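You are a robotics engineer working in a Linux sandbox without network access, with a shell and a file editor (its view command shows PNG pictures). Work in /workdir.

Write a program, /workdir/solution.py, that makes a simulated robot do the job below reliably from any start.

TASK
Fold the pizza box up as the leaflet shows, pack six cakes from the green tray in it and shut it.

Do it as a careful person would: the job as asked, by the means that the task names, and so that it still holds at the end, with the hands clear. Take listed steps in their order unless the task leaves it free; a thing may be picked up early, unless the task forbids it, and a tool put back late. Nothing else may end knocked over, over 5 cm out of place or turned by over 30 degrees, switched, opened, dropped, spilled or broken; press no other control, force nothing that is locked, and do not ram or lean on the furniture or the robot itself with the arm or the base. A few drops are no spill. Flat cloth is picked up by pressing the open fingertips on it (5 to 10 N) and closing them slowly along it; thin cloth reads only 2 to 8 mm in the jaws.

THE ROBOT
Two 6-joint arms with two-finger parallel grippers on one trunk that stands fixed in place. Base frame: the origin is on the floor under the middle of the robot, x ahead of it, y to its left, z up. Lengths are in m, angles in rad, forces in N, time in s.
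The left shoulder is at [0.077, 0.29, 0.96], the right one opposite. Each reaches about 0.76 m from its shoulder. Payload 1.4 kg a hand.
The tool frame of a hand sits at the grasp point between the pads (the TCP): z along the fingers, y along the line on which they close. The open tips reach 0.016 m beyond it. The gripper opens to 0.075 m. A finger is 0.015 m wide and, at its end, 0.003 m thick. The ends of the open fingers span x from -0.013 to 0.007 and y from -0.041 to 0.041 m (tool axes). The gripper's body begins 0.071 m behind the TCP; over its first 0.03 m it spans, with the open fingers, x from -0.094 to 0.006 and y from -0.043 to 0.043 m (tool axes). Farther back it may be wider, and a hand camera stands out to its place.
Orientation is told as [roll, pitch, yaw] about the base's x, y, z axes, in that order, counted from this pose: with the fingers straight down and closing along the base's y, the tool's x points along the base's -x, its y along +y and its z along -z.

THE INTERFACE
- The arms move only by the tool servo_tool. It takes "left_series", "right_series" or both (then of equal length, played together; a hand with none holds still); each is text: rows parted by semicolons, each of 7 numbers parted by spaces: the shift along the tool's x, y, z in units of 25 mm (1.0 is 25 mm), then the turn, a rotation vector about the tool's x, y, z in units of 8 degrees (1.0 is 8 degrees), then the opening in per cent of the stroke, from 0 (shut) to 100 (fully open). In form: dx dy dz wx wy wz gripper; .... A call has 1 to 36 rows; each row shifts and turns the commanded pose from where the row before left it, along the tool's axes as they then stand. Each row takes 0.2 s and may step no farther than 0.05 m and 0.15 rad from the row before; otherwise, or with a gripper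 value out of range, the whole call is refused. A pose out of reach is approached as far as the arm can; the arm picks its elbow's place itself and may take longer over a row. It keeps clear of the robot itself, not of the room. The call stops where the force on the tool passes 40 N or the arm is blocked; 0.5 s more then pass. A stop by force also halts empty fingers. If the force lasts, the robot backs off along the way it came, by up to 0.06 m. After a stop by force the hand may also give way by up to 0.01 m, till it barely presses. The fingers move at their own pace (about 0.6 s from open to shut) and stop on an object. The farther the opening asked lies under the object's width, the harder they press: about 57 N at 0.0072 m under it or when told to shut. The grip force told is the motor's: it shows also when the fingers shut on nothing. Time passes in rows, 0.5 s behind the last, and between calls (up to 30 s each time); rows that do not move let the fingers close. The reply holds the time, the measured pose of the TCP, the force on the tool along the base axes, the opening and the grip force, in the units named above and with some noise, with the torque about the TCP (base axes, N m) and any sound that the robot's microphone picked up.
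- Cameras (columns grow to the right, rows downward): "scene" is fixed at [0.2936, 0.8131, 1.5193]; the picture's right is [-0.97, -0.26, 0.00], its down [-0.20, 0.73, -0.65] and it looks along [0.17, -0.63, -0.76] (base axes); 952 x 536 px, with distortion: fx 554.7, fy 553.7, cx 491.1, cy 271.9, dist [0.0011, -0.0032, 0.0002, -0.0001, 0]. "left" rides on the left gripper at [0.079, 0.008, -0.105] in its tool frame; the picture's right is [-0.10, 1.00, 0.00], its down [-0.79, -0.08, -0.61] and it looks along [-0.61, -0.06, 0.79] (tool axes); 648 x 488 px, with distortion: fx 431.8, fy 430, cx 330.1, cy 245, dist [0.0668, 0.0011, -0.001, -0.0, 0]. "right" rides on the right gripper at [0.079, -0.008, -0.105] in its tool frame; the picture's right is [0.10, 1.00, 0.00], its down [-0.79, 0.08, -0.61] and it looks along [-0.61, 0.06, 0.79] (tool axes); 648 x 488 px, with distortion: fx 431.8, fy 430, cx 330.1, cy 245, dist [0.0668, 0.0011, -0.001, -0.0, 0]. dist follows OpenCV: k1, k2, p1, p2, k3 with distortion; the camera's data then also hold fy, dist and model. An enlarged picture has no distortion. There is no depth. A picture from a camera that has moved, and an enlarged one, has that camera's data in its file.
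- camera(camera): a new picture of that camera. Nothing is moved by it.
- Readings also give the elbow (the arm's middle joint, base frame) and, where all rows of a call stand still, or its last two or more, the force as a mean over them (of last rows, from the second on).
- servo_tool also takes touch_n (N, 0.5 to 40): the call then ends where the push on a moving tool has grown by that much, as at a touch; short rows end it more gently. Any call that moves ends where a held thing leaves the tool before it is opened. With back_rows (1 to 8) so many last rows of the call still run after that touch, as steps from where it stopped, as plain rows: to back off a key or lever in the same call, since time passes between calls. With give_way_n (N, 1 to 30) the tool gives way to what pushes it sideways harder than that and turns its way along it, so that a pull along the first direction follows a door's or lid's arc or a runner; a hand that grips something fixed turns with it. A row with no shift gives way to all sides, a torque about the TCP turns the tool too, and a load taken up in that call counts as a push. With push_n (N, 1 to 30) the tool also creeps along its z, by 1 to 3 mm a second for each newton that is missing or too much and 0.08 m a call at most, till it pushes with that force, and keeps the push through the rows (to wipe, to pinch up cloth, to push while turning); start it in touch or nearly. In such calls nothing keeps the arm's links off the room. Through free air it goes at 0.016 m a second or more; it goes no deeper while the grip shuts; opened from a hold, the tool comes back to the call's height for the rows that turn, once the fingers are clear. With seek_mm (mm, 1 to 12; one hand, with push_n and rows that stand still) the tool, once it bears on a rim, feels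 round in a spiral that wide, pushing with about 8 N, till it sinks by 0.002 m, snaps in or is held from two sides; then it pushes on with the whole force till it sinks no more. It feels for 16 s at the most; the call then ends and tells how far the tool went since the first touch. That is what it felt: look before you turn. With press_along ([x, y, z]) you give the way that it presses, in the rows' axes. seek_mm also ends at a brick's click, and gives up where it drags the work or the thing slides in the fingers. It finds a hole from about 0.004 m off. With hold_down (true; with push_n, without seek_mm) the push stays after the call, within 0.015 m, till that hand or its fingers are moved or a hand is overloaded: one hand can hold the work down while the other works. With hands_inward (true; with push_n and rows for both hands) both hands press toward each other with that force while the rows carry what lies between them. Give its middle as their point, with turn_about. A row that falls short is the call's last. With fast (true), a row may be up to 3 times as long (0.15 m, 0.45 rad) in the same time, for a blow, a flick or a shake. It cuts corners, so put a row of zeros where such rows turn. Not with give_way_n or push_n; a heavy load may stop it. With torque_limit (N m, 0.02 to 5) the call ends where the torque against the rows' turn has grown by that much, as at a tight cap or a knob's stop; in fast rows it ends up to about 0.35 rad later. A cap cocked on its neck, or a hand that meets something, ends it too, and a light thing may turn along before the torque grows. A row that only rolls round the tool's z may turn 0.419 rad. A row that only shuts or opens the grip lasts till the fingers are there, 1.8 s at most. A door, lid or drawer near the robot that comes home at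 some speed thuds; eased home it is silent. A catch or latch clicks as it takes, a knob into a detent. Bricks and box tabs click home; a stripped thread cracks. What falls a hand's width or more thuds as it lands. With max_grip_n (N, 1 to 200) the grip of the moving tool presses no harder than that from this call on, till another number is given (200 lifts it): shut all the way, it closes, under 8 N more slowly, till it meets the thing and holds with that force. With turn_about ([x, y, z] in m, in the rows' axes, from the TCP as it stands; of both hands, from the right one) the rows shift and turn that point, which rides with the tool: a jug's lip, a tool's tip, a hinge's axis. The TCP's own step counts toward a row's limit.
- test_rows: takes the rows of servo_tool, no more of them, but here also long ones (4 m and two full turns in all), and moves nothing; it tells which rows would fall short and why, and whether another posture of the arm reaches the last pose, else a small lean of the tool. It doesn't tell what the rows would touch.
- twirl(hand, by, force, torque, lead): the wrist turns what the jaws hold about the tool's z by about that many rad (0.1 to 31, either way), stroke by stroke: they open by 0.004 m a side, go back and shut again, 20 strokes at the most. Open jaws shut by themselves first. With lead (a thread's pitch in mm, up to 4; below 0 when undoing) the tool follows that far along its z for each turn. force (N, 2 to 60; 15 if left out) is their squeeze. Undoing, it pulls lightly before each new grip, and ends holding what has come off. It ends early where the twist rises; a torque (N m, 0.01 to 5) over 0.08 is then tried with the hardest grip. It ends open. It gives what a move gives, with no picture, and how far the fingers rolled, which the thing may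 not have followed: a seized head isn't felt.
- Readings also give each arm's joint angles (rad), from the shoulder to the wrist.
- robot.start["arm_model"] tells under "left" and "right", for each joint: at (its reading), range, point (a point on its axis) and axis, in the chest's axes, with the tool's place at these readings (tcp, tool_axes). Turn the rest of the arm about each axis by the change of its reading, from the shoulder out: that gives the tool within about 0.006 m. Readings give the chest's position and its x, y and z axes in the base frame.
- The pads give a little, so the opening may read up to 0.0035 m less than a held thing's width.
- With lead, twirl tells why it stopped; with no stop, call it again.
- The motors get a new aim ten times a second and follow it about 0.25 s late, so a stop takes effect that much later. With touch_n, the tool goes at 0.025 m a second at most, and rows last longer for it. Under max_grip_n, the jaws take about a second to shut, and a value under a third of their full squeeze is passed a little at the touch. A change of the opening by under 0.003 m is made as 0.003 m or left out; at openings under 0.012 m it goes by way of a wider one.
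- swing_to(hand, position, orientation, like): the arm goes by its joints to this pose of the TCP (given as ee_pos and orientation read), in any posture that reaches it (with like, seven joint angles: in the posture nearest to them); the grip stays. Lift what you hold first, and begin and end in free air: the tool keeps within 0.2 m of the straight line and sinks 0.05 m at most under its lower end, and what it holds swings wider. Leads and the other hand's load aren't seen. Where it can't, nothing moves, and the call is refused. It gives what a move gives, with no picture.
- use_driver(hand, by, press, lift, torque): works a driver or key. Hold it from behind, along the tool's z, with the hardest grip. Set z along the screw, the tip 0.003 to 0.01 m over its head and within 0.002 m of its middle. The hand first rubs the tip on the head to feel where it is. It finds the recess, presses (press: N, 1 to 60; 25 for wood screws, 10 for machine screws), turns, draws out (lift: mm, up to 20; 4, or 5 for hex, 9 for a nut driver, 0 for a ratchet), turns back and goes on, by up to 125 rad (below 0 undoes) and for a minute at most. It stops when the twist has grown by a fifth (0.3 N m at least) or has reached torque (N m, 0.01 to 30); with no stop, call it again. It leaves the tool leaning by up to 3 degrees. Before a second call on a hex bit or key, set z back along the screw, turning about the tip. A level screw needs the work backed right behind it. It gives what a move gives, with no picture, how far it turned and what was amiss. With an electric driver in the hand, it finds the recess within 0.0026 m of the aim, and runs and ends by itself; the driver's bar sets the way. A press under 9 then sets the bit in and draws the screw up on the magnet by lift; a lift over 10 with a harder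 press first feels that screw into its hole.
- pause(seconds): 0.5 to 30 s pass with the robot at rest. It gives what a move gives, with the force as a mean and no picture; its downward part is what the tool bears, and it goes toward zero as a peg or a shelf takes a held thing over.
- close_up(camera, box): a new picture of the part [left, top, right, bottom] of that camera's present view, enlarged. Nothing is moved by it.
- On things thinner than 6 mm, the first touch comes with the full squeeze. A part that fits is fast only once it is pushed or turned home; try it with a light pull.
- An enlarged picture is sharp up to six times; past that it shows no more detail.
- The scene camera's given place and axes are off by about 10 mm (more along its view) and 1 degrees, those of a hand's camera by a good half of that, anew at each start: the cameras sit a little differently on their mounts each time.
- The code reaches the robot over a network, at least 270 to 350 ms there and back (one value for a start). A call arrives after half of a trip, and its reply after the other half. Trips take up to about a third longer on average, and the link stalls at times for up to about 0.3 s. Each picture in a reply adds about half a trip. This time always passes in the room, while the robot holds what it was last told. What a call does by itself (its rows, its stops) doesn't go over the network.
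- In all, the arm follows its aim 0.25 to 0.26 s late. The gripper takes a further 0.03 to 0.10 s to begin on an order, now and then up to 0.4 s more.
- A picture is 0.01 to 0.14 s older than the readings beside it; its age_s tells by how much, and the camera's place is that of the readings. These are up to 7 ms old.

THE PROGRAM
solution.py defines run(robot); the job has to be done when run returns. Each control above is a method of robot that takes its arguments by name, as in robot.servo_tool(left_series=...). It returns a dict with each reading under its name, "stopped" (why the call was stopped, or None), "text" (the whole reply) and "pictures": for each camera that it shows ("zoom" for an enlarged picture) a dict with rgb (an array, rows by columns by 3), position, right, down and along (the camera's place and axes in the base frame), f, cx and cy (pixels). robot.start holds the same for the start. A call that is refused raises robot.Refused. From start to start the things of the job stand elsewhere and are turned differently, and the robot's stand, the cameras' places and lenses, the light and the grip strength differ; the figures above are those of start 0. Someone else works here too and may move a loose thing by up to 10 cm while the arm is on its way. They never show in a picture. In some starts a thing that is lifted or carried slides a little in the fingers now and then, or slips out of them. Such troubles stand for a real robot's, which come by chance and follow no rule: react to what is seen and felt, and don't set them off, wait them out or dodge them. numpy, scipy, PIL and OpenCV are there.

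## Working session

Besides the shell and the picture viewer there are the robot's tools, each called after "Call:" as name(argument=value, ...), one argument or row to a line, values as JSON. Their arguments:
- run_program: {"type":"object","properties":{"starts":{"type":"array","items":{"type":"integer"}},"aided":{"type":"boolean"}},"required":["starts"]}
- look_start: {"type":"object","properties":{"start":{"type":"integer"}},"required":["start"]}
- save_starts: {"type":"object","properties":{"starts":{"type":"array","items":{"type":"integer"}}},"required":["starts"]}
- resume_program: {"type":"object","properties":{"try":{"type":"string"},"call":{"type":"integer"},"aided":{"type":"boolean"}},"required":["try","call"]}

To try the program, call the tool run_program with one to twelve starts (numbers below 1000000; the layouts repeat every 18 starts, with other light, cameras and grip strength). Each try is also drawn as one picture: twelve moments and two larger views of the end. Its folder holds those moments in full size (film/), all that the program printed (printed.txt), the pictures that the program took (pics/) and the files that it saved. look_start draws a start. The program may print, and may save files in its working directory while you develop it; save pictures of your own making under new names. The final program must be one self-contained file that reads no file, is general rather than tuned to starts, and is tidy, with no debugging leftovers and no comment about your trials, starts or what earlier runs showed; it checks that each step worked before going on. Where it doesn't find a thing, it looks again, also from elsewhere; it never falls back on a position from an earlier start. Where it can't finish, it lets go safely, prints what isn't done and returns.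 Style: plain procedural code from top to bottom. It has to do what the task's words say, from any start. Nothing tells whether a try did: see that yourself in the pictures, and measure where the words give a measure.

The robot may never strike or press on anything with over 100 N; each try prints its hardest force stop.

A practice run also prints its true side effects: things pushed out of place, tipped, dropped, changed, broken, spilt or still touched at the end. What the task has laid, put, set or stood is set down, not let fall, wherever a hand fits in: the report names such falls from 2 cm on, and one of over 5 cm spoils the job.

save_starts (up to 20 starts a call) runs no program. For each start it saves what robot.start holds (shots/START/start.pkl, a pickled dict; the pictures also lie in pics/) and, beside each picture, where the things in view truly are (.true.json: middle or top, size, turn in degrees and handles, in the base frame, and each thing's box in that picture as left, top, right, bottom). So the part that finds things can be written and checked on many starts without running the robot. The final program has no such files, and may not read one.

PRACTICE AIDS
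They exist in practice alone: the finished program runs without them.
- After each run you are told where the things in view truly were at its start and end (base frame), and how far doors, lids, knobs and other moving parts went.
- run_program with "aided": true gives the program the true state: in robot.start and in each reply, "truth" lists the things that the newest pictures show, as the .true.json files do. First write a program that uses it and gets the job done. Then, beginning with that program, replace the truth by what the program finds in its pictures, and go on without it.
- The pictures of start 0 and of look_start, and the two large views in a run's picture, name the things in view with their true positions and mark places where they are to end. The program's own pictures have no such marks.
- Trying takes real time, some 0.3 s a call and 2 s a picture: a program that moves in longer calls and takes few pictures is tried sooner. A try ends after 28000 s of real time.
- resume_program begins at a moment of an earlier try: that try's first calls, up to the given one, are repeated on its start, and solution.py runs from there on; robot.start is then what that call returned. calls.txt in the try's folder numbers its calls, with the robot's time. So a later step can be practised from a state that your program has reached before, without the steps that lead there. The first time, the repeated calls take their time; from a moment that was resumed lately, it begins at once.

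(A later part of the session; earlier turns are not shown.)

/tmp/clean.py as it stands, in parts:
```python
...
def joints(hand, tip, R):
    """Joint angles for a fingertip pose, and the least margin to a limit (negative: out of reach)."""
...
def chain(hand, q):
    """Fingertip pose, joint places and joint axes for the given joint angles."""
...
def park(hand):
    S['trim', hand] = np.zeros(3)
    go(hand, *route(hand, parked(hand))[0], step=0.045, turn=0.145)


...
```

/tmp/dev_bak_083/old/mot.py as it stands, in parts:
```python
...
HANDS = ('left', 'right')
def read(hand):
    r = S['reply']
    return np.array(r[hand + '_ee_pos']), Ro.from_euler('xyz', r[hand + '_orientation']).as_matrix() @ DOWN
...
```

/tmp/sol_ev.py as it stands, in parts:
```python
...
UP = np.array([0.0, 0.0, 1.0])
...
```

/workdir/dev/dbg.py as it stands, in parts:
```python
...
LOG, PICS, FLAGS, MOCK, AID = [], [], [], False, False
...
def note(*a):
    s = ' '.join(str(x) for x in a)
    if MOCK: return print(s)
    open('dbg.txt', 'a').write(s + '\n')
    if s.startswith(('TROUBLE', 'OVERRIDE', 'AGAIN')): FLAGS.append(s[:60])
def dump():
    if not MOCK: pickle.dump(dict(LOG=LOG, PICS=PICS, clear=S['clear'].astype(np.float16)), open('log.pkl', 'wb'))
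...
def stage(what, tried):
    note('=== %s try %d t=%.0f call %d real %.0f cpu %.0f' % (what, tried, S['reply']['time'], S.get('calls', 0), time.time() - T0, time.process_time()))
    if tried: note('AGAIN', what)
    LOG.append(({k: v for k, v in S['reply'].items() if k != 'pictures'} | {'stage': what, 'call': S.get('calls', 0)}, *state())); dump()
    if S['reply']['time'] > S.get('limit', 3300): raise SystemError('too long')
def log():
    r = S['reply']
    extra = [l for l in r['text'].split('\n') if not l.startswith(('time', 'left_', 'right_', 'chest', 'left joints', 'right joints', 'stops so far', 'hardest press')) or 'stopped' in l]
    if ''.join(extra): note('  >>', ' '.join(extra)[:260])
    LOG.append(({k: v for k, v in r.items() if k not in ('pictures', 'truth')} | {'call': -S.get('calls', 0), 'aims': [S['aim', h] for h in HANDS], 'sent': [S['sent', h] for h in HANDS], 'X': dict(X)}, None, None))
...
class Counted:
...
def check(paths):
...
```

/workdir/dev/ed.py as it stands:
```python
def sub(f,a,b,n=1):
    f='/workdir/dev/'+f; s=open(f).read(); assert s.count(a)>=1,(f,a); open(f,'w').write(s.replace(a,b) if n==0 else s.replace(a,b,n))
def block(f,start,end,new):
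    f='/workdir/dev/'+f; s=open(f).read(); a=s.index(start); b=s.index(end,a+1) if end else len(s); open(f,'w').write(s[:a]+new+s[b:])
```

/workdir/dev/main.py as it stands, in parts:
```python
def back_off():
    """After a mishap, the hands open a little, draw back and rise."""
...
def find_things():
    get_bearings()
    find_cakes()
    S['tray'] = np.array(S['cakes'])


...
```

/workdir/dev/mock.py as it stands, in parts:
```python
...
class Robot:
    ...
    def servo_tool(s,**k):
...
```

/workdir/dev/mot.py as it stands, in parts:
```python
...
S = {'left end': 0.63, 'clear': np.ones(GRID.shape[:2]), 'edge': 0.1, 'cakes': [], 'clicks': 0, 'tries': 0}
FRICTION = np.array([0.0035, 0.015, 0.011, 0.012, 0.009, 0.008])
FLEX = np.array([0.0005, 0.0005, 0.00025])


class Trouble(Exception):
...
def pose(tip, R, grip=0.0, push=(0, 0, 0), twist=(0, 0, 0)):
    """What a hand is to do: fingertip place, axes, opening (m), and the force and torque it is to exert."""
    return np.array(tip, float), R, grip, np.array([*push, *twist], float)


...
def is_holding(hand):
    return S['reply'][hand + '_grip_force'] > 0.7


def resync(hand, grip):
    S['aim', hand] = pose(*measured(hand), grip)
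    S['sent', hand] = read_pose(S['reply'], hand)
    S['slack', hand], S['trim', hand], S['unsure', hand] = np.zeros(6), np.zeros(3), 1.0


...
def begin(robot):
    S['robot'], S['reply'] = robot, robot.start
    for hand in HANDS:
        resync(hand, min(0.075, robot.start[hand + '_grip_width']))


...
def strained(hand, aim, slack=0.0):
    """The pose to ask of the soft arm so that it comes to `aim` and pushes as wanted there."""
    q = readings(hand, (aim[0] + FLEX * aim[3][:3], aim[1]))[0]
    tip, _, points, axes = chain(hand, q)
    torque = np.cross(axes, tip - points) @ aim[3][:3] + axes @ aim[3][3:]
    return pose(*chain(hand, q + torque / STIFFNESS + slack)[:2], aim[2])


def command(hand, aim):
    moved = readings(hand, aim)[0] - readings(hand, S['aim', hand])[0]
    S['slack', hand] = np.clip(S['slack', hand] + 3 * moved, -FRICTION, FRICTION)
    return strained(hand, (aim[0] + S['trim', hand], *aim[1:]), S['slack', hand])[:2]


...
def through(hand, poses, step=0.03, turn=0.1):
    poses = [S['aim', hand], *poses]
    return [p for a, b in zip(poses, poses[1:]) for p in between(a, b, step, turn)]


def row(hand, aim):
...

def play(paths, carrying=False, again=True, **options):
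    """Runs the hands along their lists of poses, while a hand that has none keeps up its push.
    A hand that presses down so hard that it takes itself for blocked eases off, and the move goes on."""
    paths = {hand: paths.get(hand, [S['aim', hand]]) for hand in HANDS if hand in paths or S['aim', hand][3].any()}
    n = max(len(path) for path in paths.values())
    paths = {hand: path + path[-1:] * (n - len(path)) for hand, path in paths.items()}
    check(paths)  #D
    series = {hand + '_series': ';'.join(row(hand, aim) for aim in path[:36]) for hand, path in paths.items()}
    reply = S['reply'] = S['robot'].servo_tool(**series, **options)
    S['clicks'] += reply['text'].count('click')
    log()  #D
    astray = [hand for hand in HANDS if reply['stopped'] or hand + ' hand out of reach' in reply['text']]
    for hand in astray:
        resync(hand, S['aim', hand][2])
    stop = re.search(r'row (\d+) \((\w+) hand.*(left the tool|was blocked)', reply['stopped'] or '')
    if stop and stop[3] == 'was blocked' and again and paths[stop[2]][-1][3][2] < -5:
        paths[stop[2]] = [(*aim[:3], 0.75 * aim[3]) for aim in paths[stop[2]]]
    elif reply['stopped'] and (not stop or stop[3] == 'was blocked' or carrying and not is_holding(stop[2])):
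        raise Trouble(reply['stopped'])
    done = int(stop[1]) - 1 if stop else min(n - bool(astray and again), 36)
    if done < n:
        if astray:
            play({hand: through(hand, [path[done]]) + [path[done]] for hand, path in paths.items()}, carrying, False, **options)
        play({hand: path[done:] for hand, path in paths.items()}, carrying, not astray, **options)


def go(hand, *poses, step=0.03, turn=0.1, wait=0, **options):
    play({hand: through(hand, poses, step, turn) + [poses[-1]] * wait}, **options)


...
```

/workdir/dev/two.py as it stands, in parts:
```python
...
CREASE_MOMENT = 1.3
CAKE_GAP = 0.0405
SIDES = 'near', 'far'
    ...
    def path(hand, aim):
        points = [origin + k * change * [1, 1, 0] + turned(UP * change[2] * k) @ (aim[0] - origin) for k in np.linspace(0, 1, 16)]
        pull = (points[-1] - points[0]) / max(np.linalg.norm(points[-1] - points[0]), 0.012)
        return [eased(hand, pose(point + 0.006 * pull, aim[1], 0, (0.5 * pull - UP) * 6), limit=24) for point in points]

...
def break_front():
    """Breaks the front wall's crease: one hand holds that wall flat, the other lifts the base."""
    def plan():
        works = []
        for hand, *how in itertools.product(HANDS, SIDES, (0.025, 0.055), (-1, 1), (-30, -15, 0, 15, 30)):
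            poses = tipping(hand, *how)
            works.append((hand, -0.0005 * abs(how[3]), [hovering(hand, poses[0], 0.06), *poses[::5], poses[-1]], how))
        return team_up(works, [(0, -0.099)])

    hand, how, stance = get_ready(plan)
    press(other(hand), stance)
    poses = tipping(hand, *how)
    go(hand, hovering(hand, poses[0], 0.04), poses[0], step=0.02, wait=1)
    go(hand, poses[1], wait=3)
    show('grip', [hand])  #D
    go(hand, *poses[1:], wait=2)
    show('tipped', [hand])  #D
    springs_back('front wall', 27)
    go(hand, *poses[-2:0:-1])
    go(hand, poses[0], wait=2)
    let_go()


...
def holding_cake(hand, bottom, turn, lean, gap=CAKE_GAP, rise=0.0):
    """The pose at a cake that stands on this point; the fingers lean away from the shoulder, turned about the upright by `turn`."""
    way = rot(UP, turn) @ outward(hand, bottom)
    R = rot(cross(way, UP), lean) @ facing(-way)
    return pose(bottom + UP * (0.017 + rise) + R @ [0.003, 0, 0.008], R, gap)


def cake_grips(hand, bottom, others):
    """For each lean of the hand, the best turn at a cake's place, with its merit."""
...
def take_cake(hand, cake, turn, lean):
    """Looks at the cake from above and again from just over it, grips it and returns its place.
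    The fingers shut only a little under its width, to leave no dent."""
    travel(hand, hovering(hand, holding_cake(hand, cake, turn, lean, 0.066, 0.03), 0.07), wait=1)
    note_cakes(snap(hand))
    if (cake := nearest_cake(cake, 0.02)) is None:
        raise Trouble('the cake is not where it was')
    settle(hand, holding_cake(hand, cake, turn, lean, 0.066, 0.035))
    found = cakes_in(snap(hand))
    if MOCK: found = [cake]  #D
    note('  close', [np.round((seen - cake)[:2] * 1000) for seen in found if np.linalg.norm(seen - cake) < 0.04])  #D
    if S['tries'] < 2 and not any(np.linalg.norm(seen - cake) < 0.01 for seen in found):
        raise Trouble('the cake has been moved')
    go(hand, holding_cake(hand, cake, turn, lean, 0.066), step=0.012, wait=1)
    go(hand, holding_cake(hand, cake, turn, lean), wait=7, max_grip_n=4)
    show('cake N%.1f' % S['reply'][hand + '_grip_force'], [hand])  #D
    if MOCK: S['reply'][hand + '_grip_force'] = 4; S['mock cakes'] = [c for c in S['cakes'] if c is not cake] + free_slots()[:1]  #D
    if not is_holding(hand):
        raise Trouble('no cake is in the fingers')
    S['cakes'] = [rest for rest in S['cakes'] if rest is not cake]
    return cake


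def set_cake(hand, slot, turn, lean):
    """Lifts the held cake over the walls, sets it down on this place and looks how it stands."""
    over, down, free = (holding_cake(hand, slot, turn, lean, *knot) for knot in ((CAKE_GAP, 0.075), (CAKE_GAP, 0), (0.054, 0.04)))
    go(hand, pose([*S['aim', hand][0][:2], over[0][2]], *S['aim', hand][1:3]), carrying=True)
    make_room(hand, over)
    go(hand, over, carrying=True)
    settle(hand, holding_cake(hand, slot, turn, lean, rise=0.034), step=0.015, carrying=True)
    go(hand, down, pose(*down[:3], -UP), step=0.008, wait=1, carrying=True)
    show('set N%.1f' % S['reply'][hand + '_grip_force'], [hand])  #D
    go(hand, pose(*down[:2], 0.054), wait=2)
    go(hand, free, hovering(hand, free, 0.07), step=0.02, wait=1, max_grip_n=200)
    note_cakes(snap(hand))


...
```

```bash
cd /workdir && cp -r dev /tmp/dev_bak_086 && cat dev/ed.py && cat > /tmp/e1.py <<'E'
exec(open('/workdir/dev/ed.py').read())
sub('mot.py', "FLEX = np.array([0.0005, 0.0005, 0.00025])\n", "FLEX = np.array([0.0005, 0.0005, 0.00025])\nJOINT_RANGE = [-9, -9, 0.3, -1.525, -1.525, -2.045], [9, 2.05, 3.045, 1.525, 1.525, 2.045]\n")
sub('mot.py', "    return strained(hand, (aim[0] + S['trim', hand], *aim[1:]), S['slack', hand])[:2]\n",
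"""    tip, R, *_ = strained(hand, (aim[0] + S['trim', hand], *aim[1:]), S['slack', hand])
    return chain(hand, np.clip(joints(hand, tip, R)[0], *JOINT_RANGE))[:2]
""")
block('mot.py', "def play(paths", "def go(hand", '''def send(paths, **options):
    """Plays the first 36 of these poses in one call and returns how many were begun before it ended."""
    n = min(36, max(map(len, paths.values())))
    rows = {hand: [(row(hand, aim), S['sent', hand], aim) for aim in (path + path[-1:] * n)[:n]] for hand, path in paths.items()}
    reply = S['reply'] = S['robot'].servo_tool(**{hand + '_series': ';'.join(text for text, *_ in rows[hand]) for hand in rows}, **options)
    S['clicks'] += reply['text'].count('click')
    log()  #D
    if end := re.search(r'(?:stopped in|as far as the arm can:) row (\\d+)', reply['text']):
        n = int(np.clip(int(end[1]), 1, n))
    for hand in HANDS:
        if hand in rows:
            _, S['sent', hand], S['aim', hand] = rows[hand][n - 1]
        if reply['stopped'] or hand + ' hand out of reach' in reply['text']:
            resync(hand, S['aim', hand][2])
    return n


def play(paths, carrying=False, **options):
    """Runs the hands along their lists of poses, while a hand that has none keeps up its push.
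    The move goes on after a row that fell short, and once after a jolt or after a press so hard that the arm took itself for blocked."""
    paths = {hand: paths.get(hand, [S['aim', hand]]) for hand in HANDS if hand in paths or S['aim', hand][3].any()}
    n, done, again = max(map(len, paths.values())), 0, True
    paths = {hand: path + path[-1:] * (n - len(path)) for hand, path in paths.items()}
    while done < n:
        check({hand: path[done:] for hand, path in paths.items()})  #D
        done += send({hand: path[done:] for hand, path in paths.items()}, **options)
        stop = S['reply']['stopped'] or ''
        hand = HANDS['(left hand' not in stop]
        if stop and 'left the tool' not in stop:
            pressing = hand in paths and paths[hand][-1][3][2] < -5
            if not again or not (pressing or 'passed its limit' in stop):
                raise Trouble(stop)
            if pressing:
                paths[hand] = [(*aim[:3], 0.75 * aim[3]) for aim in paths[hand]]
            again = False
        elif stop and carrying and not is_holding(hand):
            raise Trouble(stop)
        if stop or 'out of reach' in S['reply']['text']:
            send({hand: through(hand, [path[done - 1]]) + [path[done - 1]] for hand, path in paths.items()}, **options)
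            if S['reply']['stopped'] and 'left the tool' not in S['reply']['stopped']:
                raise Trouble(S['reply']['stopped'])


''')
sub('two.py', "CAKE_GAP = 0.0405", "CAKE_GAP = 0.04")
sub('two.py', "    go(hand, holding_cake(hand, cake, turn, lean), wait=7, max_grip_n=4)\n", "    go(hand, *(holding_cake(hand, cake, turn, lean, CAKE_GAP + 0.0033 * k) for k in (4, 3, 2, 1, 0)), wait=2)\n")
sub('two.py', "step=0.02, wait=1, max_grip_n=200)\n    note_cakes", "step=0.02, wait=1)\n    note_cakes")
sub('two.py', "The fingers shut only a little under its width, to leave no dent.", "The fingers shut in small steps and only a little under its width, to leave no dent.")
E
python3 /tmp/e1.py && cat > dev/t_cake.py <<'E'


def run(robot):
    robot = Counted(robot)
    begin(robot)
    find_things()
    stage('cakes', 0)
    for cake in list(S['cakes']):
        try:
            grips = cake_grips('right', cake, [c for c in S['cakes'] if np.linalg.norm(c - cake) > 0.02])
            lean = max(grips, key=lambda k: grips[k][0]); turn = grips[lean][1]
            cake = take_cake('right', cake, turn, lean); hand = 'right'
            for k in range(3):
                if k:
                    c = cake + np.array([*np.random.uniform(-0.003, 0.003, 2), 0])
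                    go(hand, holding_cake(hand, c, turn, lean, 0.066), step=0.012, wait=1)
                    go(hand, *(holding_cake(hand, c, turn, lean, CAKE_GAP + 0.0033 * k) for k in (4, 3, 2, 1, 0)), wait=2)
                a = S['reply']['right_grip_width'] * 1000, S['reply']['right_grip_force']
                go(hand, holding_cake(hand, cake, turn, lean, rise=0.075), carrying=True)
                b = S['reply']['right_grip_width'] * 1000, S['reply']['right_grip_force']
                down = holding_cake(hand, cake, turn, lean)
                go(hand, holding_cake(hand, cake, turn, lean, rise=0.03), down, pose(*down[:3], -UP), step=0.01, wait=1, carrying=True)
                note('GRIP %d %.1f/%.1f up %.1f/%.1f down %.1f/%.1f' % (k, *a, *b, S['reply']['right_grip_width'] * 1000, S['reply']['right_grip_force']))
                go(hand, pose(*down[:2], 0.06), wait=2)
            go(hand, holding_cake(hand, cake, turn, lean, 0.06, 0.06), step=0.02)
            S['cakes'].append(cake)
        except Trouble as t:
            note('TROUBLE', t); back_off()
    park('right'); dump(); print(FLAGS)
E
sh dev/mk.sh dev/t_cake.py; cat dev/mk.sh; python3 -c "import solution"
```

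```text
def sub(f,a,b,n=1):
    f='/workdir/dev/'+f; s=open(f).read(); assert s.count(a)>=1,(f,a); open(f,'w').write(s.replace(a,b) if n==0 else s.replace(a,b,n))
def block(f,start,end,new):
    f='/workdir/dev/'+f; s=open(f).read(); a=s.index(start); b=s.index(end,a+1) if end else len(s); open(f,'w').write(s[:a]+new+s[b:])
#!/bin/bash
cd /workdir; cat dev/kin.py dev/card.py dev/see.py dev/see2.py dev/mot.py dev/act.py dev/dbg.py dev/two.py dev/main.py $(for f in "$@"; do echo dev/$f; done) > solution.py; python3 -m py_compile solution.py
cat: dev/dev/t_cake.py: No such file or directory
```

```bash
cd /workdir && sh dev/mk.sh t_cake.py; tail -5 solution.py; python3 -c "import solution"
```

```text
            go(hand, holding_cake(hand, cake, turn, lean, 0.06, 0.06), step=0.02)
            S['cakes'].append(cake)
        except Trouble as t:
            note('TROUBLE', t); back_off()
    park('right'); dump(); print(FLAGS)
```

Call:
run_program(
  starts=[1,2,3,5,6],
  aided=true,
)

```text
start 1: the program ran to its end; ended at 309 s after 168 calls; force stops 0; side effects: rice cake1 broken; rice cake2 broken; rice cake3 broken; rice cake4 broken; rice cake5 broken; rice cake5 was dropped, not set down; picture: runs/087_start1/film.png
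truly, at the start (base frame, m): pizza box middle [0.507, 0.235, 0.741], turned 19.0 degrees; cake middle [0.546, -0.131, 0.758], turned -91.0 degrees; pizza box inside top [0.506, 0.236, 0.743], turned 19.0 degrees; cake middle [0.623, -0.212, 0.758], turned -91.0 degrees; cake middle [0.467, -0.21, 0.758], turned -91.0 degrees; cake middle [0.624, -0.132, 0.758], turned -91.0 degrees; cake middle [0.468, -0.13, 0.758], turned -91.0 degrees; cake middle [0.545, -0.211, 0.758], turned -91.0 degrees; pizza box left side middle [0.387, 0.192, 0.741], turned to 0.0 degrees (shut 90.0, open 0.0); pizza box left front ear middle [0.423, 0.091, 0.741], turned to -0.0 degrees (shut 90.0, open 0.0); pizza box left back ear middle [0.351, 0.293, 0.741], turned to 0.0 degrees (shut 90.0, open 0.0); green tray middle [0.545, -0.171, 0.747], turned -91.0 degrees; pizza box front wall middle [0.542, 0.133, 0.741], turned to -0.0 degrees (shut 90.0, open 0.0); pizza box wall top middle [0.552, 0.106, 0.741], turned to -0.0 degrees (shut 90.0, open 0.0); pizza box back wall middle [0.471, 0.336, 0.741], turned to -0.0 degrees (shut 90.0, open 0.0); pizza box left lid wing middle [0.326, 0.396, 0.741], turned to 0.0 degrees (shut 90.0, open 0.0)
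truly, at the end (base frame, m): pizza box middle [0.507, 0.235, 0.741], turned 19.0 degrees; cake middle [0.635, -0.212, 0.758], turned -83.0 degrees; pizza box inside top [0.506, 0.236, 0.743], turned 19.0 degrees; cake middle [0.615, -0.134, 0.758], turned -85.0 degrees; cake middle [0.546, -0.13, 0.758], turned -90.0 degrees; cake middle [0.462, -0.212, 0.758], turned -89.0 degrees; cake middle [0.463, -0.132, 0.758], turned -90.0 degrees; cake middle [0.542, -0.212, 0.758], turned -91.0 degrees; pizza box left lid wing middle [0.326, 0.396, 0.741], turned to 0.0 degrees (shut 90.0, open 0.0); pizza box lid flap middle [0.404, 0.524, 0.741], turned to 0.0 degrees (shut 90.0, open 0.0); pizza box lid middle [0.437, 0.432, 0.741], turned to -0.0 degrees (shut 90.0, open 0.0); pizza box left back ear middle [0.351, 0.293, 0.741], turned to 0.0 degrees (shut 90.0, open 0.0); green tray middle [0.545, -0.171, 0.747], turned -91.0 degrees; pizza box back wall middle [0.471, 0.336, 0.741], turned to -0.0 degrees (shut 90.0, open 0.0)
truly, parts that move: pizza box left side turns from 90 (shut) to 0 (open) degrees: 0 at the start, 0 to 0 on the way, 0 at the end; pizza box left front ear turns from 90 (shut) to 0 (open) degrees: -0 at the start, -0 to -0 on the way, -0 at the end; pizza box left back ear turns from 90 (shut) to 0 (open) degrees: 0 at the start, 0 to 0 on the way, 0 at the end; pizza box front wall turns from 90 (shut) to 0 (open) degrees: -0 at the start, -0 to -0 on the way, -0 at the end; pizza box wall top turns from 90 (shut) to 0 (open) degrees: -0 at the start, -0 to -0 on the way, -0 at the end; pizza box back wall turns from 90 (shut) to 0 (open) degrees: -0 at the start, -0 to -0 on the way, -0 at the end; pizza box left lid wing turns from 90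 (shut) to 0 (open) degrees: 0 at the start, 0 to 0 on the way, 0 at the end; pizza box inner wall turns from 90 (shut) to 0 (open) degrees: -0 at the start, -0 to -0 on the way, -0 at the end
['TROUBLE no cake is in the fingers']

start 2: the program ran to its end; ended at 288 s after 155 calls; force stops 0; side effects: rice cake0 broken; rice cake1 broken; rice cake2 broken; rice cake3 broken; picture: runs/087_start2/film.png
truly, at the start (base frame, m): pizza box middle [0.396, 0.123, 0.741], turned 17.0 degrees; cake middle [0.274, -0.218, 0.758], turned -146.0 degrees; pizza box inside top [0.395, 0.125, 0.743], turned 17.0 degrees; cake middle [0.384, -0.237, 0.758], turned -146.0 degrees; cake middle [0.34, -0.173, 0.758], turned -146.0 degrees; cake middle [0.318, -0.282, 0.758], turned -146.0 degrees; cake middle [0.428, -0.301, 0.758], turned -146.0 degrees; cake middle [0.362, -0.346, 0.758], turned -146.0 degrees; pizza box left front ear middle [0.306, -0.017, 0.741], turned to -0.0 degrees (shut 90.0, open 0.0); green tray middle [0.351, -0.259, 0.747], turned -146.0 degrees; pizza box left side middle [0.274, 0.086, 0.741], turned to 0.0 degrees (shut 90.0, open 0.0); pizza box front wall middle [0.427, 0.021, 0.741], turned to -0.0 degrees (shut 90.0, open 0.0); pizza box wall top middle [0.436, -0.007, 0.741], turned to -0.0 degrees (shut 90.0, open 0.0); pizza box inner wall middle [0.444, -0.034, 0.741], turned to -0.0 degrees (shut 90.0, open 0.0); pizza box left back ear middle [0.243, 0.188, 0.741], turned to 0.0 degrees (shut 90.0, open 0.0); pizza box back wall middle [0.364, 0.226, 0.741], turned to -0.0 degrees (shut 90.0, open 0.0)
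truly, at the end (base frame, m): pizza box middle [0.396, 0.123, 0.741], turned 17.0 degrees; cake middle [0.378, -0.236, 0.758], turned -146.0 degrees; cake middle [0.273, -0.216, 0.758], turned -142.0 degrees; cake middle [0.341, -0.172, 0.758], turned -146.0 degrees; cake middle [0.36, -0.346, 0.758], turned -145.0 degrees; cake middle [0.427, -0.303, 0.758], turned -146.0 degrees; cake middle [0.315, -0.281, 0.758], turned -145.0 degrees; green tray middle [0.351, -0.26, 0.747], turned -146.0 degrees; pizza box lid flap middle [0.306, 0.416, 0.741], turned to 0.0 degrees (shut 90.0, open 0.0)
truly, parts that move: pizza box left front ear turns from 90 (shut) to 0 (open) degrees: -0 at the start, -0 to -0 on the way, -0 at the end; pizza box left side turns from 90 (shut) to 0 (open) degrees: 0 at the start, 0 to 0 on the way, 0 at the end; pizza box front wall turns from 90 (shut) to 0 (open) degrees: -0 at the start, -0 to -0 on the way, -0 at the end; pizza box wall top turns from 90 (shut) to 0 (open) degrees: -0 at the start, -0 to -0 on the way, -0 at the end; pizza box inner wall turns from 90 (shut) to 0 (open) degrees: -0 at the start, -0 to -0 on the way, -0 at the end; pizza box left back ear turns from 90 (shut) to 0 (open) degrees: 0 at the start, 0 to 0 on the way, 0 at the end; pizza box back wall turns from 90 (shut) to 0 (open) degrees: -0 at the start, -0 to -0 on the way, -0 at the end; pizza box right side turns from 90 (shut) to 0 (open) degrees: 0 at the start, 0 to 0 on the way, 0 at the end
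['TROUBLE no cake is in the fingers', 'TROUBLE no cake is in the fingers']

start 3: the program ran to its end; ended at 265 s after 143 calls; force stops 0; side effects: rice cake1 broken; rice cake2 broken; rice cake3 broken; rice cake4 broken; rice cake5 broken; picture: runs/087_start3/film.png
truly, at the start (base frame, m): pizza box middle [0.435, 0.186, 0.741], turned 6.0 degrees; cake middle [0.452, -0.251, 0.758], turned -1.0 degrees; pizza box inside top [0.435, 0.188, 0.743], turned 6.0 degrees; cake middle [0.454, -0.173, 0.758], turned -1.0 degrees; cake middle [0.376, -0.093, 0.758], turned -1.0 degrees; cake middle [0.374, -0.171, 0.758], turned -1.0 degrees; cake middle [0.372, -0.249, 0.758], turned -1.0 degrees; cake middle [0.456, -0.095, 0.758], turned -1.0 degrees; green tray middle [0.414, -0.172, 0.747], turned -1.0 degrees; pizza box left front ear middle [0.32, 0.066, 0.741], turned to -0.0 degrees (shut 90.0, open 0.0); pizza box left side middle [0.308, 0.173, 0.741], turned to 0.0 degrees (shut 90.0, open 0.0); pizza box front wall middle [0.446, 0.08, 0.741], turned to -0.0 degrees (shut 90.0, open 0.0); pizza box wall top middle [0.449, 0.051, 0.741], turned to -0.0 degrees (shut 90.0, open 0.0); pizza box left back ear middle [0.297, 0.279, 0.741], turned to 0.0 degrees (shut 90.0, open 0.0); pizza box inner wall middle [0.452, 0.023, 0.741], turned to -0.0 degrees (shut 90.0, open 0.0); pizza box back wall middle [0.424, 0.293, 0.741], turned to -0.0 degrees (shut 90.0, open 0.0)
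truly, at the end (base frame, m): pizza box middle [0.435, 0.186, 0.741], turned 6.0 degrees; cake middle [0.367, -0.249, 0.758], turned -2.0 degrees; pizza box inside top [0.435, 0.188, 0.743], turned 6.0 degrees; cake middle [0.459, -0.171, 0.758], turned -1.0 degrees; cake middle [0.456, -0.093, 0.758], turned -2.0 degrees; cake middle [0.374, -0.171, 0.758], turned -1.0 degrees; cake middle [0.452, -0.253, 0.758], turned -2.0 degrees; cake middle [0.375, -0.092, 0.758], turned -1.0 degrees; green tray middle [0.414, -0.172, 0.747], turned -1.0 degrees
truly, parts that move: pizza box left front ear turns from 90 (shut) to 0 (open) degrees: -0 at the start, -0 to -0 on the way, -0 at the end; pizza box left side turns from 90 (shut) to 0 (open) degrees: 0 at the start, 0 to 0 on the way, 0 at the end; pizza box front wall turns from 90 (shut) to 0 (open) degrees: -0 at the start, -0 to -0 on the way, -0 at the end; pizza box wall top turns from 90 (shut) to 0 (open) degrees: -0 at the start, -0 to -0 on the way, -0 at the end; pizza box left back ear turns from 90 (shut) to 0 (open) degrees: 0 at the start, 0 to 0 on the way, 0 at the end; pizza box inner wall turns from 90 (shut) to 0 (open) degrees: -0 at the start, -0 to -0 on the way, -0 at the end; pizza box back wall turns from 90 (shut) to 0 (open) degrees: -0 at the start, -0 to -0 on the way, -0 at the end; pizza box right side turns from 90 (shut) to 0 (open) degrees: 0 at the start, 0 to 0 on the way, 0 at the end
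['TROUBLE no cake is in the fingers', 'TROUBLE no cake is in the fingers', 'TROUBLE no cake is in the fingers']

start 5: the program crashed; ended at 96 s after 47 calls; force stops 0; side effects: none; picture: runs/087_start5/film.png
truly, at the start (base frame, m): pizza box middle [0.493, 0.153, 0.741], turned 8.0 degrees; cake middle [0.525, -0.312, 0.758], turned 1.0 degrees; pizza box inside top [0.493, 0.155, 0.743], turned 8.0 degrees; cake middle [0.524, -0.234, 0.758], turned 1.0 degrees; cake middle [0.445, -0.313, 0.758], turned 1.0 degrees; cake middle [0.443, -0.157, 0.758], turned 1.0 degrees; cake middle [0.523, -0.156, 0.758], turned 1.0 degrees; cake middle [0.444, -0.235, 0.758], turned 1.0 degrees; pizza box left front ear middle [0.383, 0.029, 0.741], turned to -0.0 degrees (shut 90.0, open 0.0); pizza box left side middle [0.367, 0.135, 0.741], turned to 0.0 degrees (shut 90.0, open 0.0); pizza box left back ear middle [0.352, 0.241, 0.741], turned to 0.0 degrees (shut 90.0, open 0.0); green tray middle [0.484, -0.235, 0.747], turned 1.0 degrees; pizza box front wall middle [0.508, 0.047, 0.741], turned to -0.0 degrees (shut 90.0, open 0.0); pizza box wall top middle [0.512, 0.018, 0.741], turned to -0.0 degrees (shut 90.0, open 0.0); pizza box inner wall middle [0.516, -0.01, 0.741], turned to -0.0 degrees (shut 90.0, open 0.0); pizza box back wall middle [0.478, 0.259, 0.741], turned to -0.0 degrees (shut 90.0, open 0.0)
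truly, at the end (base frame, m): pizza box middle [0.493, 0.153, 0.741], turned 8.0 degrees; cake middle [0.525, -0.312, 0.758], turned 1.0 degrees; pizza box inside top [0.493, 0.155, 0.743], turned 8.0 degrees; cake middle [0.524, -0.234, 0.758], turned 1.0 degrees; cake middle [0.445, -0.313, 0.758], turned 1.0 degrees; cake middle [0.443, -0.157, 0.758], turned 1.0 degrees; cake middle [0.523, -0.156, 0.758], turned 1.0 degrees; cake middle [0.444, -0.235, 0.758], turned 1.0 degrees; pizza box left front ear middle [0.383, 0.029, 0.741], turned to -0.0 degrees (shut 90.0, open 0.0); pizza box inner wall middle [0.516, -0.01, 0.741], turned to -0.0 degrees (shut 90.0, open 0.0); pizza box wall top middle [0.512, 0.018, 0.741], turned to -0.0 degrees (shut 90.0, open 0.0); pizza box left lid wing middle [0.347, 0.347, 0.741], turned to 0.0 degrees (shut 90.0, open 0.0); pizza box front wall middle [0.508, 0.047, 0.741], turned to -0.0 degrees (shut 90.0, open 0.0); pizza box left side middle [0.367, 0.135, 0.741], turned to 0.0 degrees (shut 90.0, open 0.0); green tray middle [0.484, -0.235, 0.747], turned 1.0 degrees; pizza box lid flap middle [0.449, 0.457, 0.741], turned to 0.0 degrees (shut 90.0, open 0.0)
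truly, parts that move: pizza box left front ear turns from 90 (shut) to 0 (open) degrees: -0 at the start, -0 to -0 on the way, -0 at the end; pizza box left side turns from 90 (shut) to 0 (open) degrees: 0 at the start, 0 to 0 on the way, 0 at the end; pizza box left back ear turns from 90 (shut) to 0 (open) degrees: 0 at the start, 0 to 0 on the way, 0 at the end; pizza box front wall turns from 90 (shut) to 0 (open) degrees: -0 at the start, -0 to -0 on the way, -0 at the end; pizza box wall top turns from 90 (shut) to 0 (open) degrees: -0 at the start, -0 to -0 on the way, -0 at the end; pizza box inner wall turns from 90 (shut) to 0 (open) degrees: -0 at the start, -0 to -0 on the way, -0 at the end; pizza box back wall turns from 90 (shut) to 0 (open) degrees: -0 at the start, -0 to -0 on the way, -0 at the end; pizza box right front ear turns from 90 (shut) to 0 (open) degrees: -0 at the start, -0 to -0 on the way, -0 at the end
Traceback (most recent call last):
  File "solution.py", line 2127, in run
    find_things()
    ~~~~~~~~~~~^^
  File "solution.py", line 2038, in find_things
    find_cakes()
    ~~~~~~~~~~^^
  File "solution.py", line 950, in find_cakes
    raise Trouble('six cakes were not found')
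<run_path>.Trouble: six cakes were not found

start 6: the program ran to its end; ended at 255 s after 135 calls; force stops 0; side effects: rice cake0 broken; rice cake1 broken; rice cake3 broken; rice cake4 broken; rice cake5 broken; picture: runs/087_start6/film.png
truly, at the start (base frame, m): pizza box middle [0.46, 0.164, 0.741], turned 18.0 degrees; cake middle [0.414, -0.158, 0.758], turned 97.0 degrees; pizza box inside top [0.46, 0.165, 0.743], turned 18.0 degrees; cake middle [0.337, -0.168, 0.758], turned 97.0 degrees; cake middle [0.347, -0.248, 0.758], turned 97.0 degrees; cake middle [0.492, -0.149, 0.758], turned 97.0 degrees; cake middle [0.425, -0.238, 0.758], turned 97.0 degrees; cake middle [0.502, -0.228, 0.758], turned 97.0 degrees; pizza box left front ear middle [0.372, 0.023, 0.741], turned to -0.0 degrees (shut 90.0, open 0.0); pizza box left side middle [0.339, 0.125, 0.741], turned to 0.0 degrees (shut 90.0, open 0.0); green tray middle [0.42, -0.198, 0.747], turned 97.0 degrees; pizza box left back ear middle [0.307, 0.227, 0.741], turned to 0.0 degrees (shut 90.0, open 0.0); pizza box front wall middle [0.493, 0.062, 0.741], turned to -0.0 degrees (shut 90.0, open 0.0); pizza box wall top middle [0.501, 0.034, 0.741], turned to -0.0 degrees (shut 90.0, open 0.0); pizza box inner wall middle [0.51, 0.007, 0.741], turned to -0.0 degrees (shut 90.0, open 0.0); pizza box back wall middle [0.428, 0.266, 0.741], turned to -0.0 degrees (shut 90.0, open 0.0)
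truly, at the end (base frame, m): pizza box middle [0.46, 0.164, 0.741], turned 18.0 degrees; cake middle [0.423, -0.239, 0.758], turned 96.0 degrees; pizza box inside top [0.46, 0.165, 0.743], turned 18.0 degrees; cake middle [0.5, -0.232, 0.758], turned 97.0 degrees; cake middle [0.41, -0.162, 0.758], turned 98.0 degrees; cake middle [0.492, -0.15, 0.758], turned 98.0 degrees; cake middle [0.348, -0.25, 0.758], turned 96.0 degrees; green tray middle [0.419, -0.198, 0.747], turned 97.0 degrees
truly, parts that move: pizza box left front ear turns from 90 (shut) to 0 (open) degrees: -0 at the start, -0 to -0 on the way, -0 at the end; pizza box left side turns from 90 (shut) to 0 (open) degrees: 0 at the start, 0 to 0 on the way, 0 at the end; pizza box left back ear turns from 90 (shut) to 0 (open) degrees: 0 at the start, 0 to 0 on the way, 0 at the end; pizza box front wall turns from 90 (shut) to 0 (open) degrees: -0 at the start, -0 to -0 on the way, -0 at the end; pizza box wall top turns from 90 (shut) to 0 (open) degrees: -0 at the start, -0 to -0 on the way, -0 at the end; pizza box inner wall turns from 90 (shut) to 0 (open) degrees: -0 at the start, -0 to -0 on the way, -0 at the end; pizza box back wall turns from 90 (shut) to 0 (open) degrees: -0 at the start, -0 to -0 on the way, -0 at the end; pizza box right side turns from 90 (shut) to 0 (open) degrees: 0 at the start, 0 to 0 on the way, 0 at the end
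['TROUBLE no cake is in the fingers', 'TROUBLE no cake is in the fingers', 'TROUBLE no cake is in the fingers']
```

```bash
cd /workdir && for s in 1 3 6; do grep -h "GRIP\|cake N\|TROUBLE" runs/087_start$s/dbg.txt | cut -c1-100 | sed -E 's/ t=.*(F\[.*)/ \1/' | tr '\n' ';' | cut -c1-1300; echo; echo; done; cat runs/087_start5/dbg.txt | cut -c1-250; ls runs/087_start5/pics | tail -8; sed -n 1,76p dev/see2.py
```

```text
cake N0.6 F[-2 -1  0] g40;TROUBLE no cake is in the fingers;cake N3.6 F[-2  2  1] g38;GRIP 0 38.4/3.6 up 38.4/3.8 down 38.4/3.8;GRIP 1 38.0/6.2 up 39.6/0.1 down 39.6/1.1;GRIP 2 40.0/0.5 up 39.6/0.1 down 39.6/0.2;cake N0.9 F[-1  1 -1] g40;GRIP 0 40.0/0.9 up 40.0/0.7 down 40.0/0.8;GRIP 1 38.8/1.2 up 38.8/1.6 down 38.8/1.3;GRIP 2 40.0/0.9 up 40.0/1.0 down 40.0/1.4;cake N1.1 F[-3  0 -1] g40;GRIP 0 40.0/1.1 up 40.0/1.3 down 40.0/0.9;GRIP 1 40.0/1.0 up 40.0/0.9 down 40.0/0.9;GRIP 2 38.4/1.9 up 38.4/1.3 down 38.4/1.4;cake N3.8 F[-3  1  1] g38;GRIP 0 38.4/3.8 up 38.4/4.0 down 38.4/3.8;GRIP 1 39.2/4.5 up 38.8/3.0 down 39.2/3.6;GRIP 2 40.4/1.4 up 40.4/0.9 down 40.0/0.7;cake N2.6 F[-2  0 -1] g40;GRIP 0 39.6/2.6 up 39.6/3.2 down 39.6/2.6;GRIP 1 39.6/3.3 up 39.6/2.6 down 39.6/3.0;GRIP 2 38.8/3.9 up 38.8/3.6 down 38.8/3.8;


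cake N0.7 F[5 0 0] g40;TROUBLE no cake is in the fingers;cake N2.6 F[1 0 0] g40;GRIP 0 40.0/2.6 up 40.0/2.4 down 40.0/2.2;GRIP 1 40.0/2.7 up 40.0/2.1 down 40.0/2.8;GRIP 2 40.0/2.0 up 40.0/2.5 down 40.0/2.2;cake N1.9 F[-1  0  0] g40;GRIP 0 40.5/1.9 up 40.5/1.9 down 40.5/2.0;GRIP 1 38.5/3.2 up 38.5/3.1 down 38.5/3.5;GRIP 2 40.0/0.1 up 40.0/0.1 down 40.0/0.6;cake N0.7 F[-1  0  1] g40;TROUBLE no cake is in the fingers;cake N4.3 F[-2  0  0] g38;GRIP 0 38.5/4.3 up 38.5/4.5 down 38.5/4.3;GRIP 1 40.3/0.8 up 40.3/0.2 down 40.3/1.0;GRIP 2 38.5/1.6 up 38.5/1.8 down 38.5/1.2;cake N0.3 F[2 1 0] g40;TROUBLE no cake is in the fingers;


cake N0.5 F[ 1 -1  0] g40;TROUBLE no cake is in the fingers;cake N2.0 F[-1  0  0] g40;GRIP 0 40.1/2.0 up 40.1/2.8 down 40.1/2.3;GRIP 1 40.4/2.8 up 40.4/2.2 down 40.4/2.3;GRIP 2 39.4/2.2 up 39.4/2.9 down 39.4/2.8;cake N4.4 F[0 0 0] g38;GRIP 0 38.3/4.4 up 38.3/4.4 down 38.3/4.6;GRIP 1 40.1/0.3 up 40.1/0.6 down 40.1/0.2;GRIP 2 40.4/0.2 up 40.4/0.5 down 40.7/0.0;cake N0.4 F[2 1 0] g40;TROUBLE no cake is in the fingers;cake N4.1 F[-2 -1  0] g38;GRIP 0 38.4/4.1 up 38.4/4.0 down 38.4/3.8;GRIP 1 40.0/2.8 up 40.0/2.2 down 40.1/2.8;GRIP 2 38.3/4.3 up 40.2/0.1 down 40.4/1.1;cake N0.4 F[0 0 0] g41;TROUBLE no cake is in the fingers;


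found [0.96]
calibrated left 8 8 1.0 [ -0.  -6.  -3.   2.  11. -26.   0.  -0.   1.   1.   3.   5.   4.   5.  -2.]
calibrated right 7 7 0.96 [ 13.  11.   2.  -1. -59. -82.  -2.   2.   4.   7.   1.   3.  -6.  17. -16.]
bearings box [489. 151.   8.] edge 0.282 gauge [-4. -2. -0.]
  cakes 4 of 6 [(-1, -3), (-3, -2), (-2, -3), (-3, -2)] in []
  cakes 5 of 6 [(-2, -6), (-4, -6), (-4, -7), (-5, -7), (-3, -7)] in []
  cakes 4 of 6 [(-2, -5), (-4, -6), (-2, -6), (-4, -6)] in []
  cakes 2 of 6 [(-6, -9), (-6, -10)] in []
  cakes 2 of 6 [(-2, -4), (-2, -4)] in []
  cakes 2 of 6 [(-6, -7), (-8, -8)] in []
  cakes 1 of 6 [(0, -1)] in []
053_right.json
053_right.png
055_right.json
055_right.png
058_right.json
058_right.png
060_right.json
060_right.png


CELL = 0.002
GRID = np.stack(np.meshgrid(np.arange(0.1, 0.9, CELL), np.arange(-0.6, 0.75, CELL), [TABLE]), -1)[:, :, 0]


def from_above(view, height):
    """A picture's colours and where it is free of the robot, drawn over a grid at this height above the table."""
    pixels = project(view, GRID + UP * height)
    return sample(view['logs'], pixels), sample(view['open'], pixels)


def ring_mean(image, inner, outer):
    radius = np.hypot(*np.mgrid[-outer:outer + 1, -outer:outer + 1])
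    ring = np.float32((radius >= inner) & (radius <= outer))
    return cv2.filter2D(image, -1, ring / ring.sum())


def cakes_in(view):
    """Where cakes stand: each has an orange bar in the middle of a pale disc."""
    logs, free = from_above(view, 0.031)
    orange = logs[..., 0] - logs[..., 2]
    pale = ring_mean(orange, 6.5, 9)
    spread = np.sqrt(np.maximum(ring_mean(orange ** 2, 6.5, 9) - pale ** 2, 0))
    score = (ring_mean(orange, 0, 2) - pale - 2 * spread) * (ring_mean(free, 0, 7) > 0.95) * (S['clear'] > 0.015) * (GRID[..., 1] > -0.48)
    cakes = []
    for i, j in np.argwhere((score > 0.3) & (score == cv2.dilate(score, np.ones((15, 15))))):
        patch = np.s_[max(i - 7, 0):i + 8, max(j - 7, 0):j + 8]
        bar = orange[patch] > (orange[i, j] + pale[i, j]) / 2
        cakes.append(GRID[patch][bar].mean(0) + UP * 0.0035)
    return cakes


def table_map(view):
    """The table from above: its colours against those of the flat blank, where the blank is, and where the picture shows it."""
    logs, free = from_above(view, 0.0)
    logs, free = cv2.blur(logs, (3, 3)), free > 0.5
    local = ((GRID - box_frame()[0]) @ box_frame()[1]).reshape(-1, 3)
    card = np.any([inside(outline, local) for outline in OUTLINES], 0).reshape(free.shape)
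    return logs - np.median(logs[card & free], 0), card, free


def find_leaflet(view):
    """Maps how far each place on the table is from the white leaflet behind the blank."""
    logs, card, free = table_map(view)
    red, green, blue = np.moveaxis(logs, 2, 0)
    white = (blue - red > 0.15) & (blue > -0.1) & (green - red < 0.3) & free & ~card & (GRID[..., 0] > X['box'][0] + 0.1) & (GRID[..., 1] > -0.33)
    patches = cv2.findContours(cv2.morphologyEx(np.uint8(white), cv2.MORPH_CLOSE, np.ones((5, 5))), cv2.RETR_EXTERNAL, cv2.CHAIN_APPROX_SIMPLE)[0]
    if patches:
        region = cv2.fillPoly(np.zeros(white.shape, np.uint8), [cv2.convexHull(max(patches, key=cv2.contourArea))], 1)
        S['clear'] = (cv2.distanceTransform(1 - region, cv2.DIST_L2, 5) - cv2.distanceTransform(region, cv2.DIST_L2, 5)) * CELL


def find_box(scene, view):
    """Searches the scene's and a hand's picture for the flat box, where need be taking the hand as tilted; True if it is there."""
    fits = []
    for picture, tilt in [(scene, (0, 0))] + [(view, (pitch, swing)) for swing in (0, 0.06, -0.06) for pitch in (0, -0.06, 0.06)]:
        X['box'], X['wobble'] = np.array([0.44, 0.18, 0.0]), np.array([0, 0, 0, *tilt, 0.0])
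        search_box(picture, 0.24, 0.9, 0.008)
        refine([picture], {'box': BOX_DOUBT, 'wobble': WOBBLE * 8}, (7, 4, 3) if picture is scene else (16, 10, 6, 3))
        fits.append((support(picture), X['box']))
        if fits[-1][0] > 0.88:
            break
    S['fits'] = [round(fit[0], 2) for fit in fits]  #D
    found, X['box'] = max(fits, key=lambda option: option[0])
    X['wobble'] = np.zeros(6)
    return found > 0.8


def find_edge(views):
    """Finds how far ahead the table begins: its wood is warmer in colour than the floor and the robot."""
    beside, table, seen = abs(GRID[..., 1] - X['box'][1]) < 0.2, 1.0, 1.0
    for logs, card, free in map(table_map, views):
        table = table + (((logs[..., 0] - logs[..., 2] > -0.1) | card) & free & beside).sum(0)
        seen = seen + (free & beside).sum(0)
    S['edge'] = GRID[0, (table < 0.5 * seen) & (GRID[0, :, 0] < X['box'][0] - 0.13), 0].max(initial=0.1)
```

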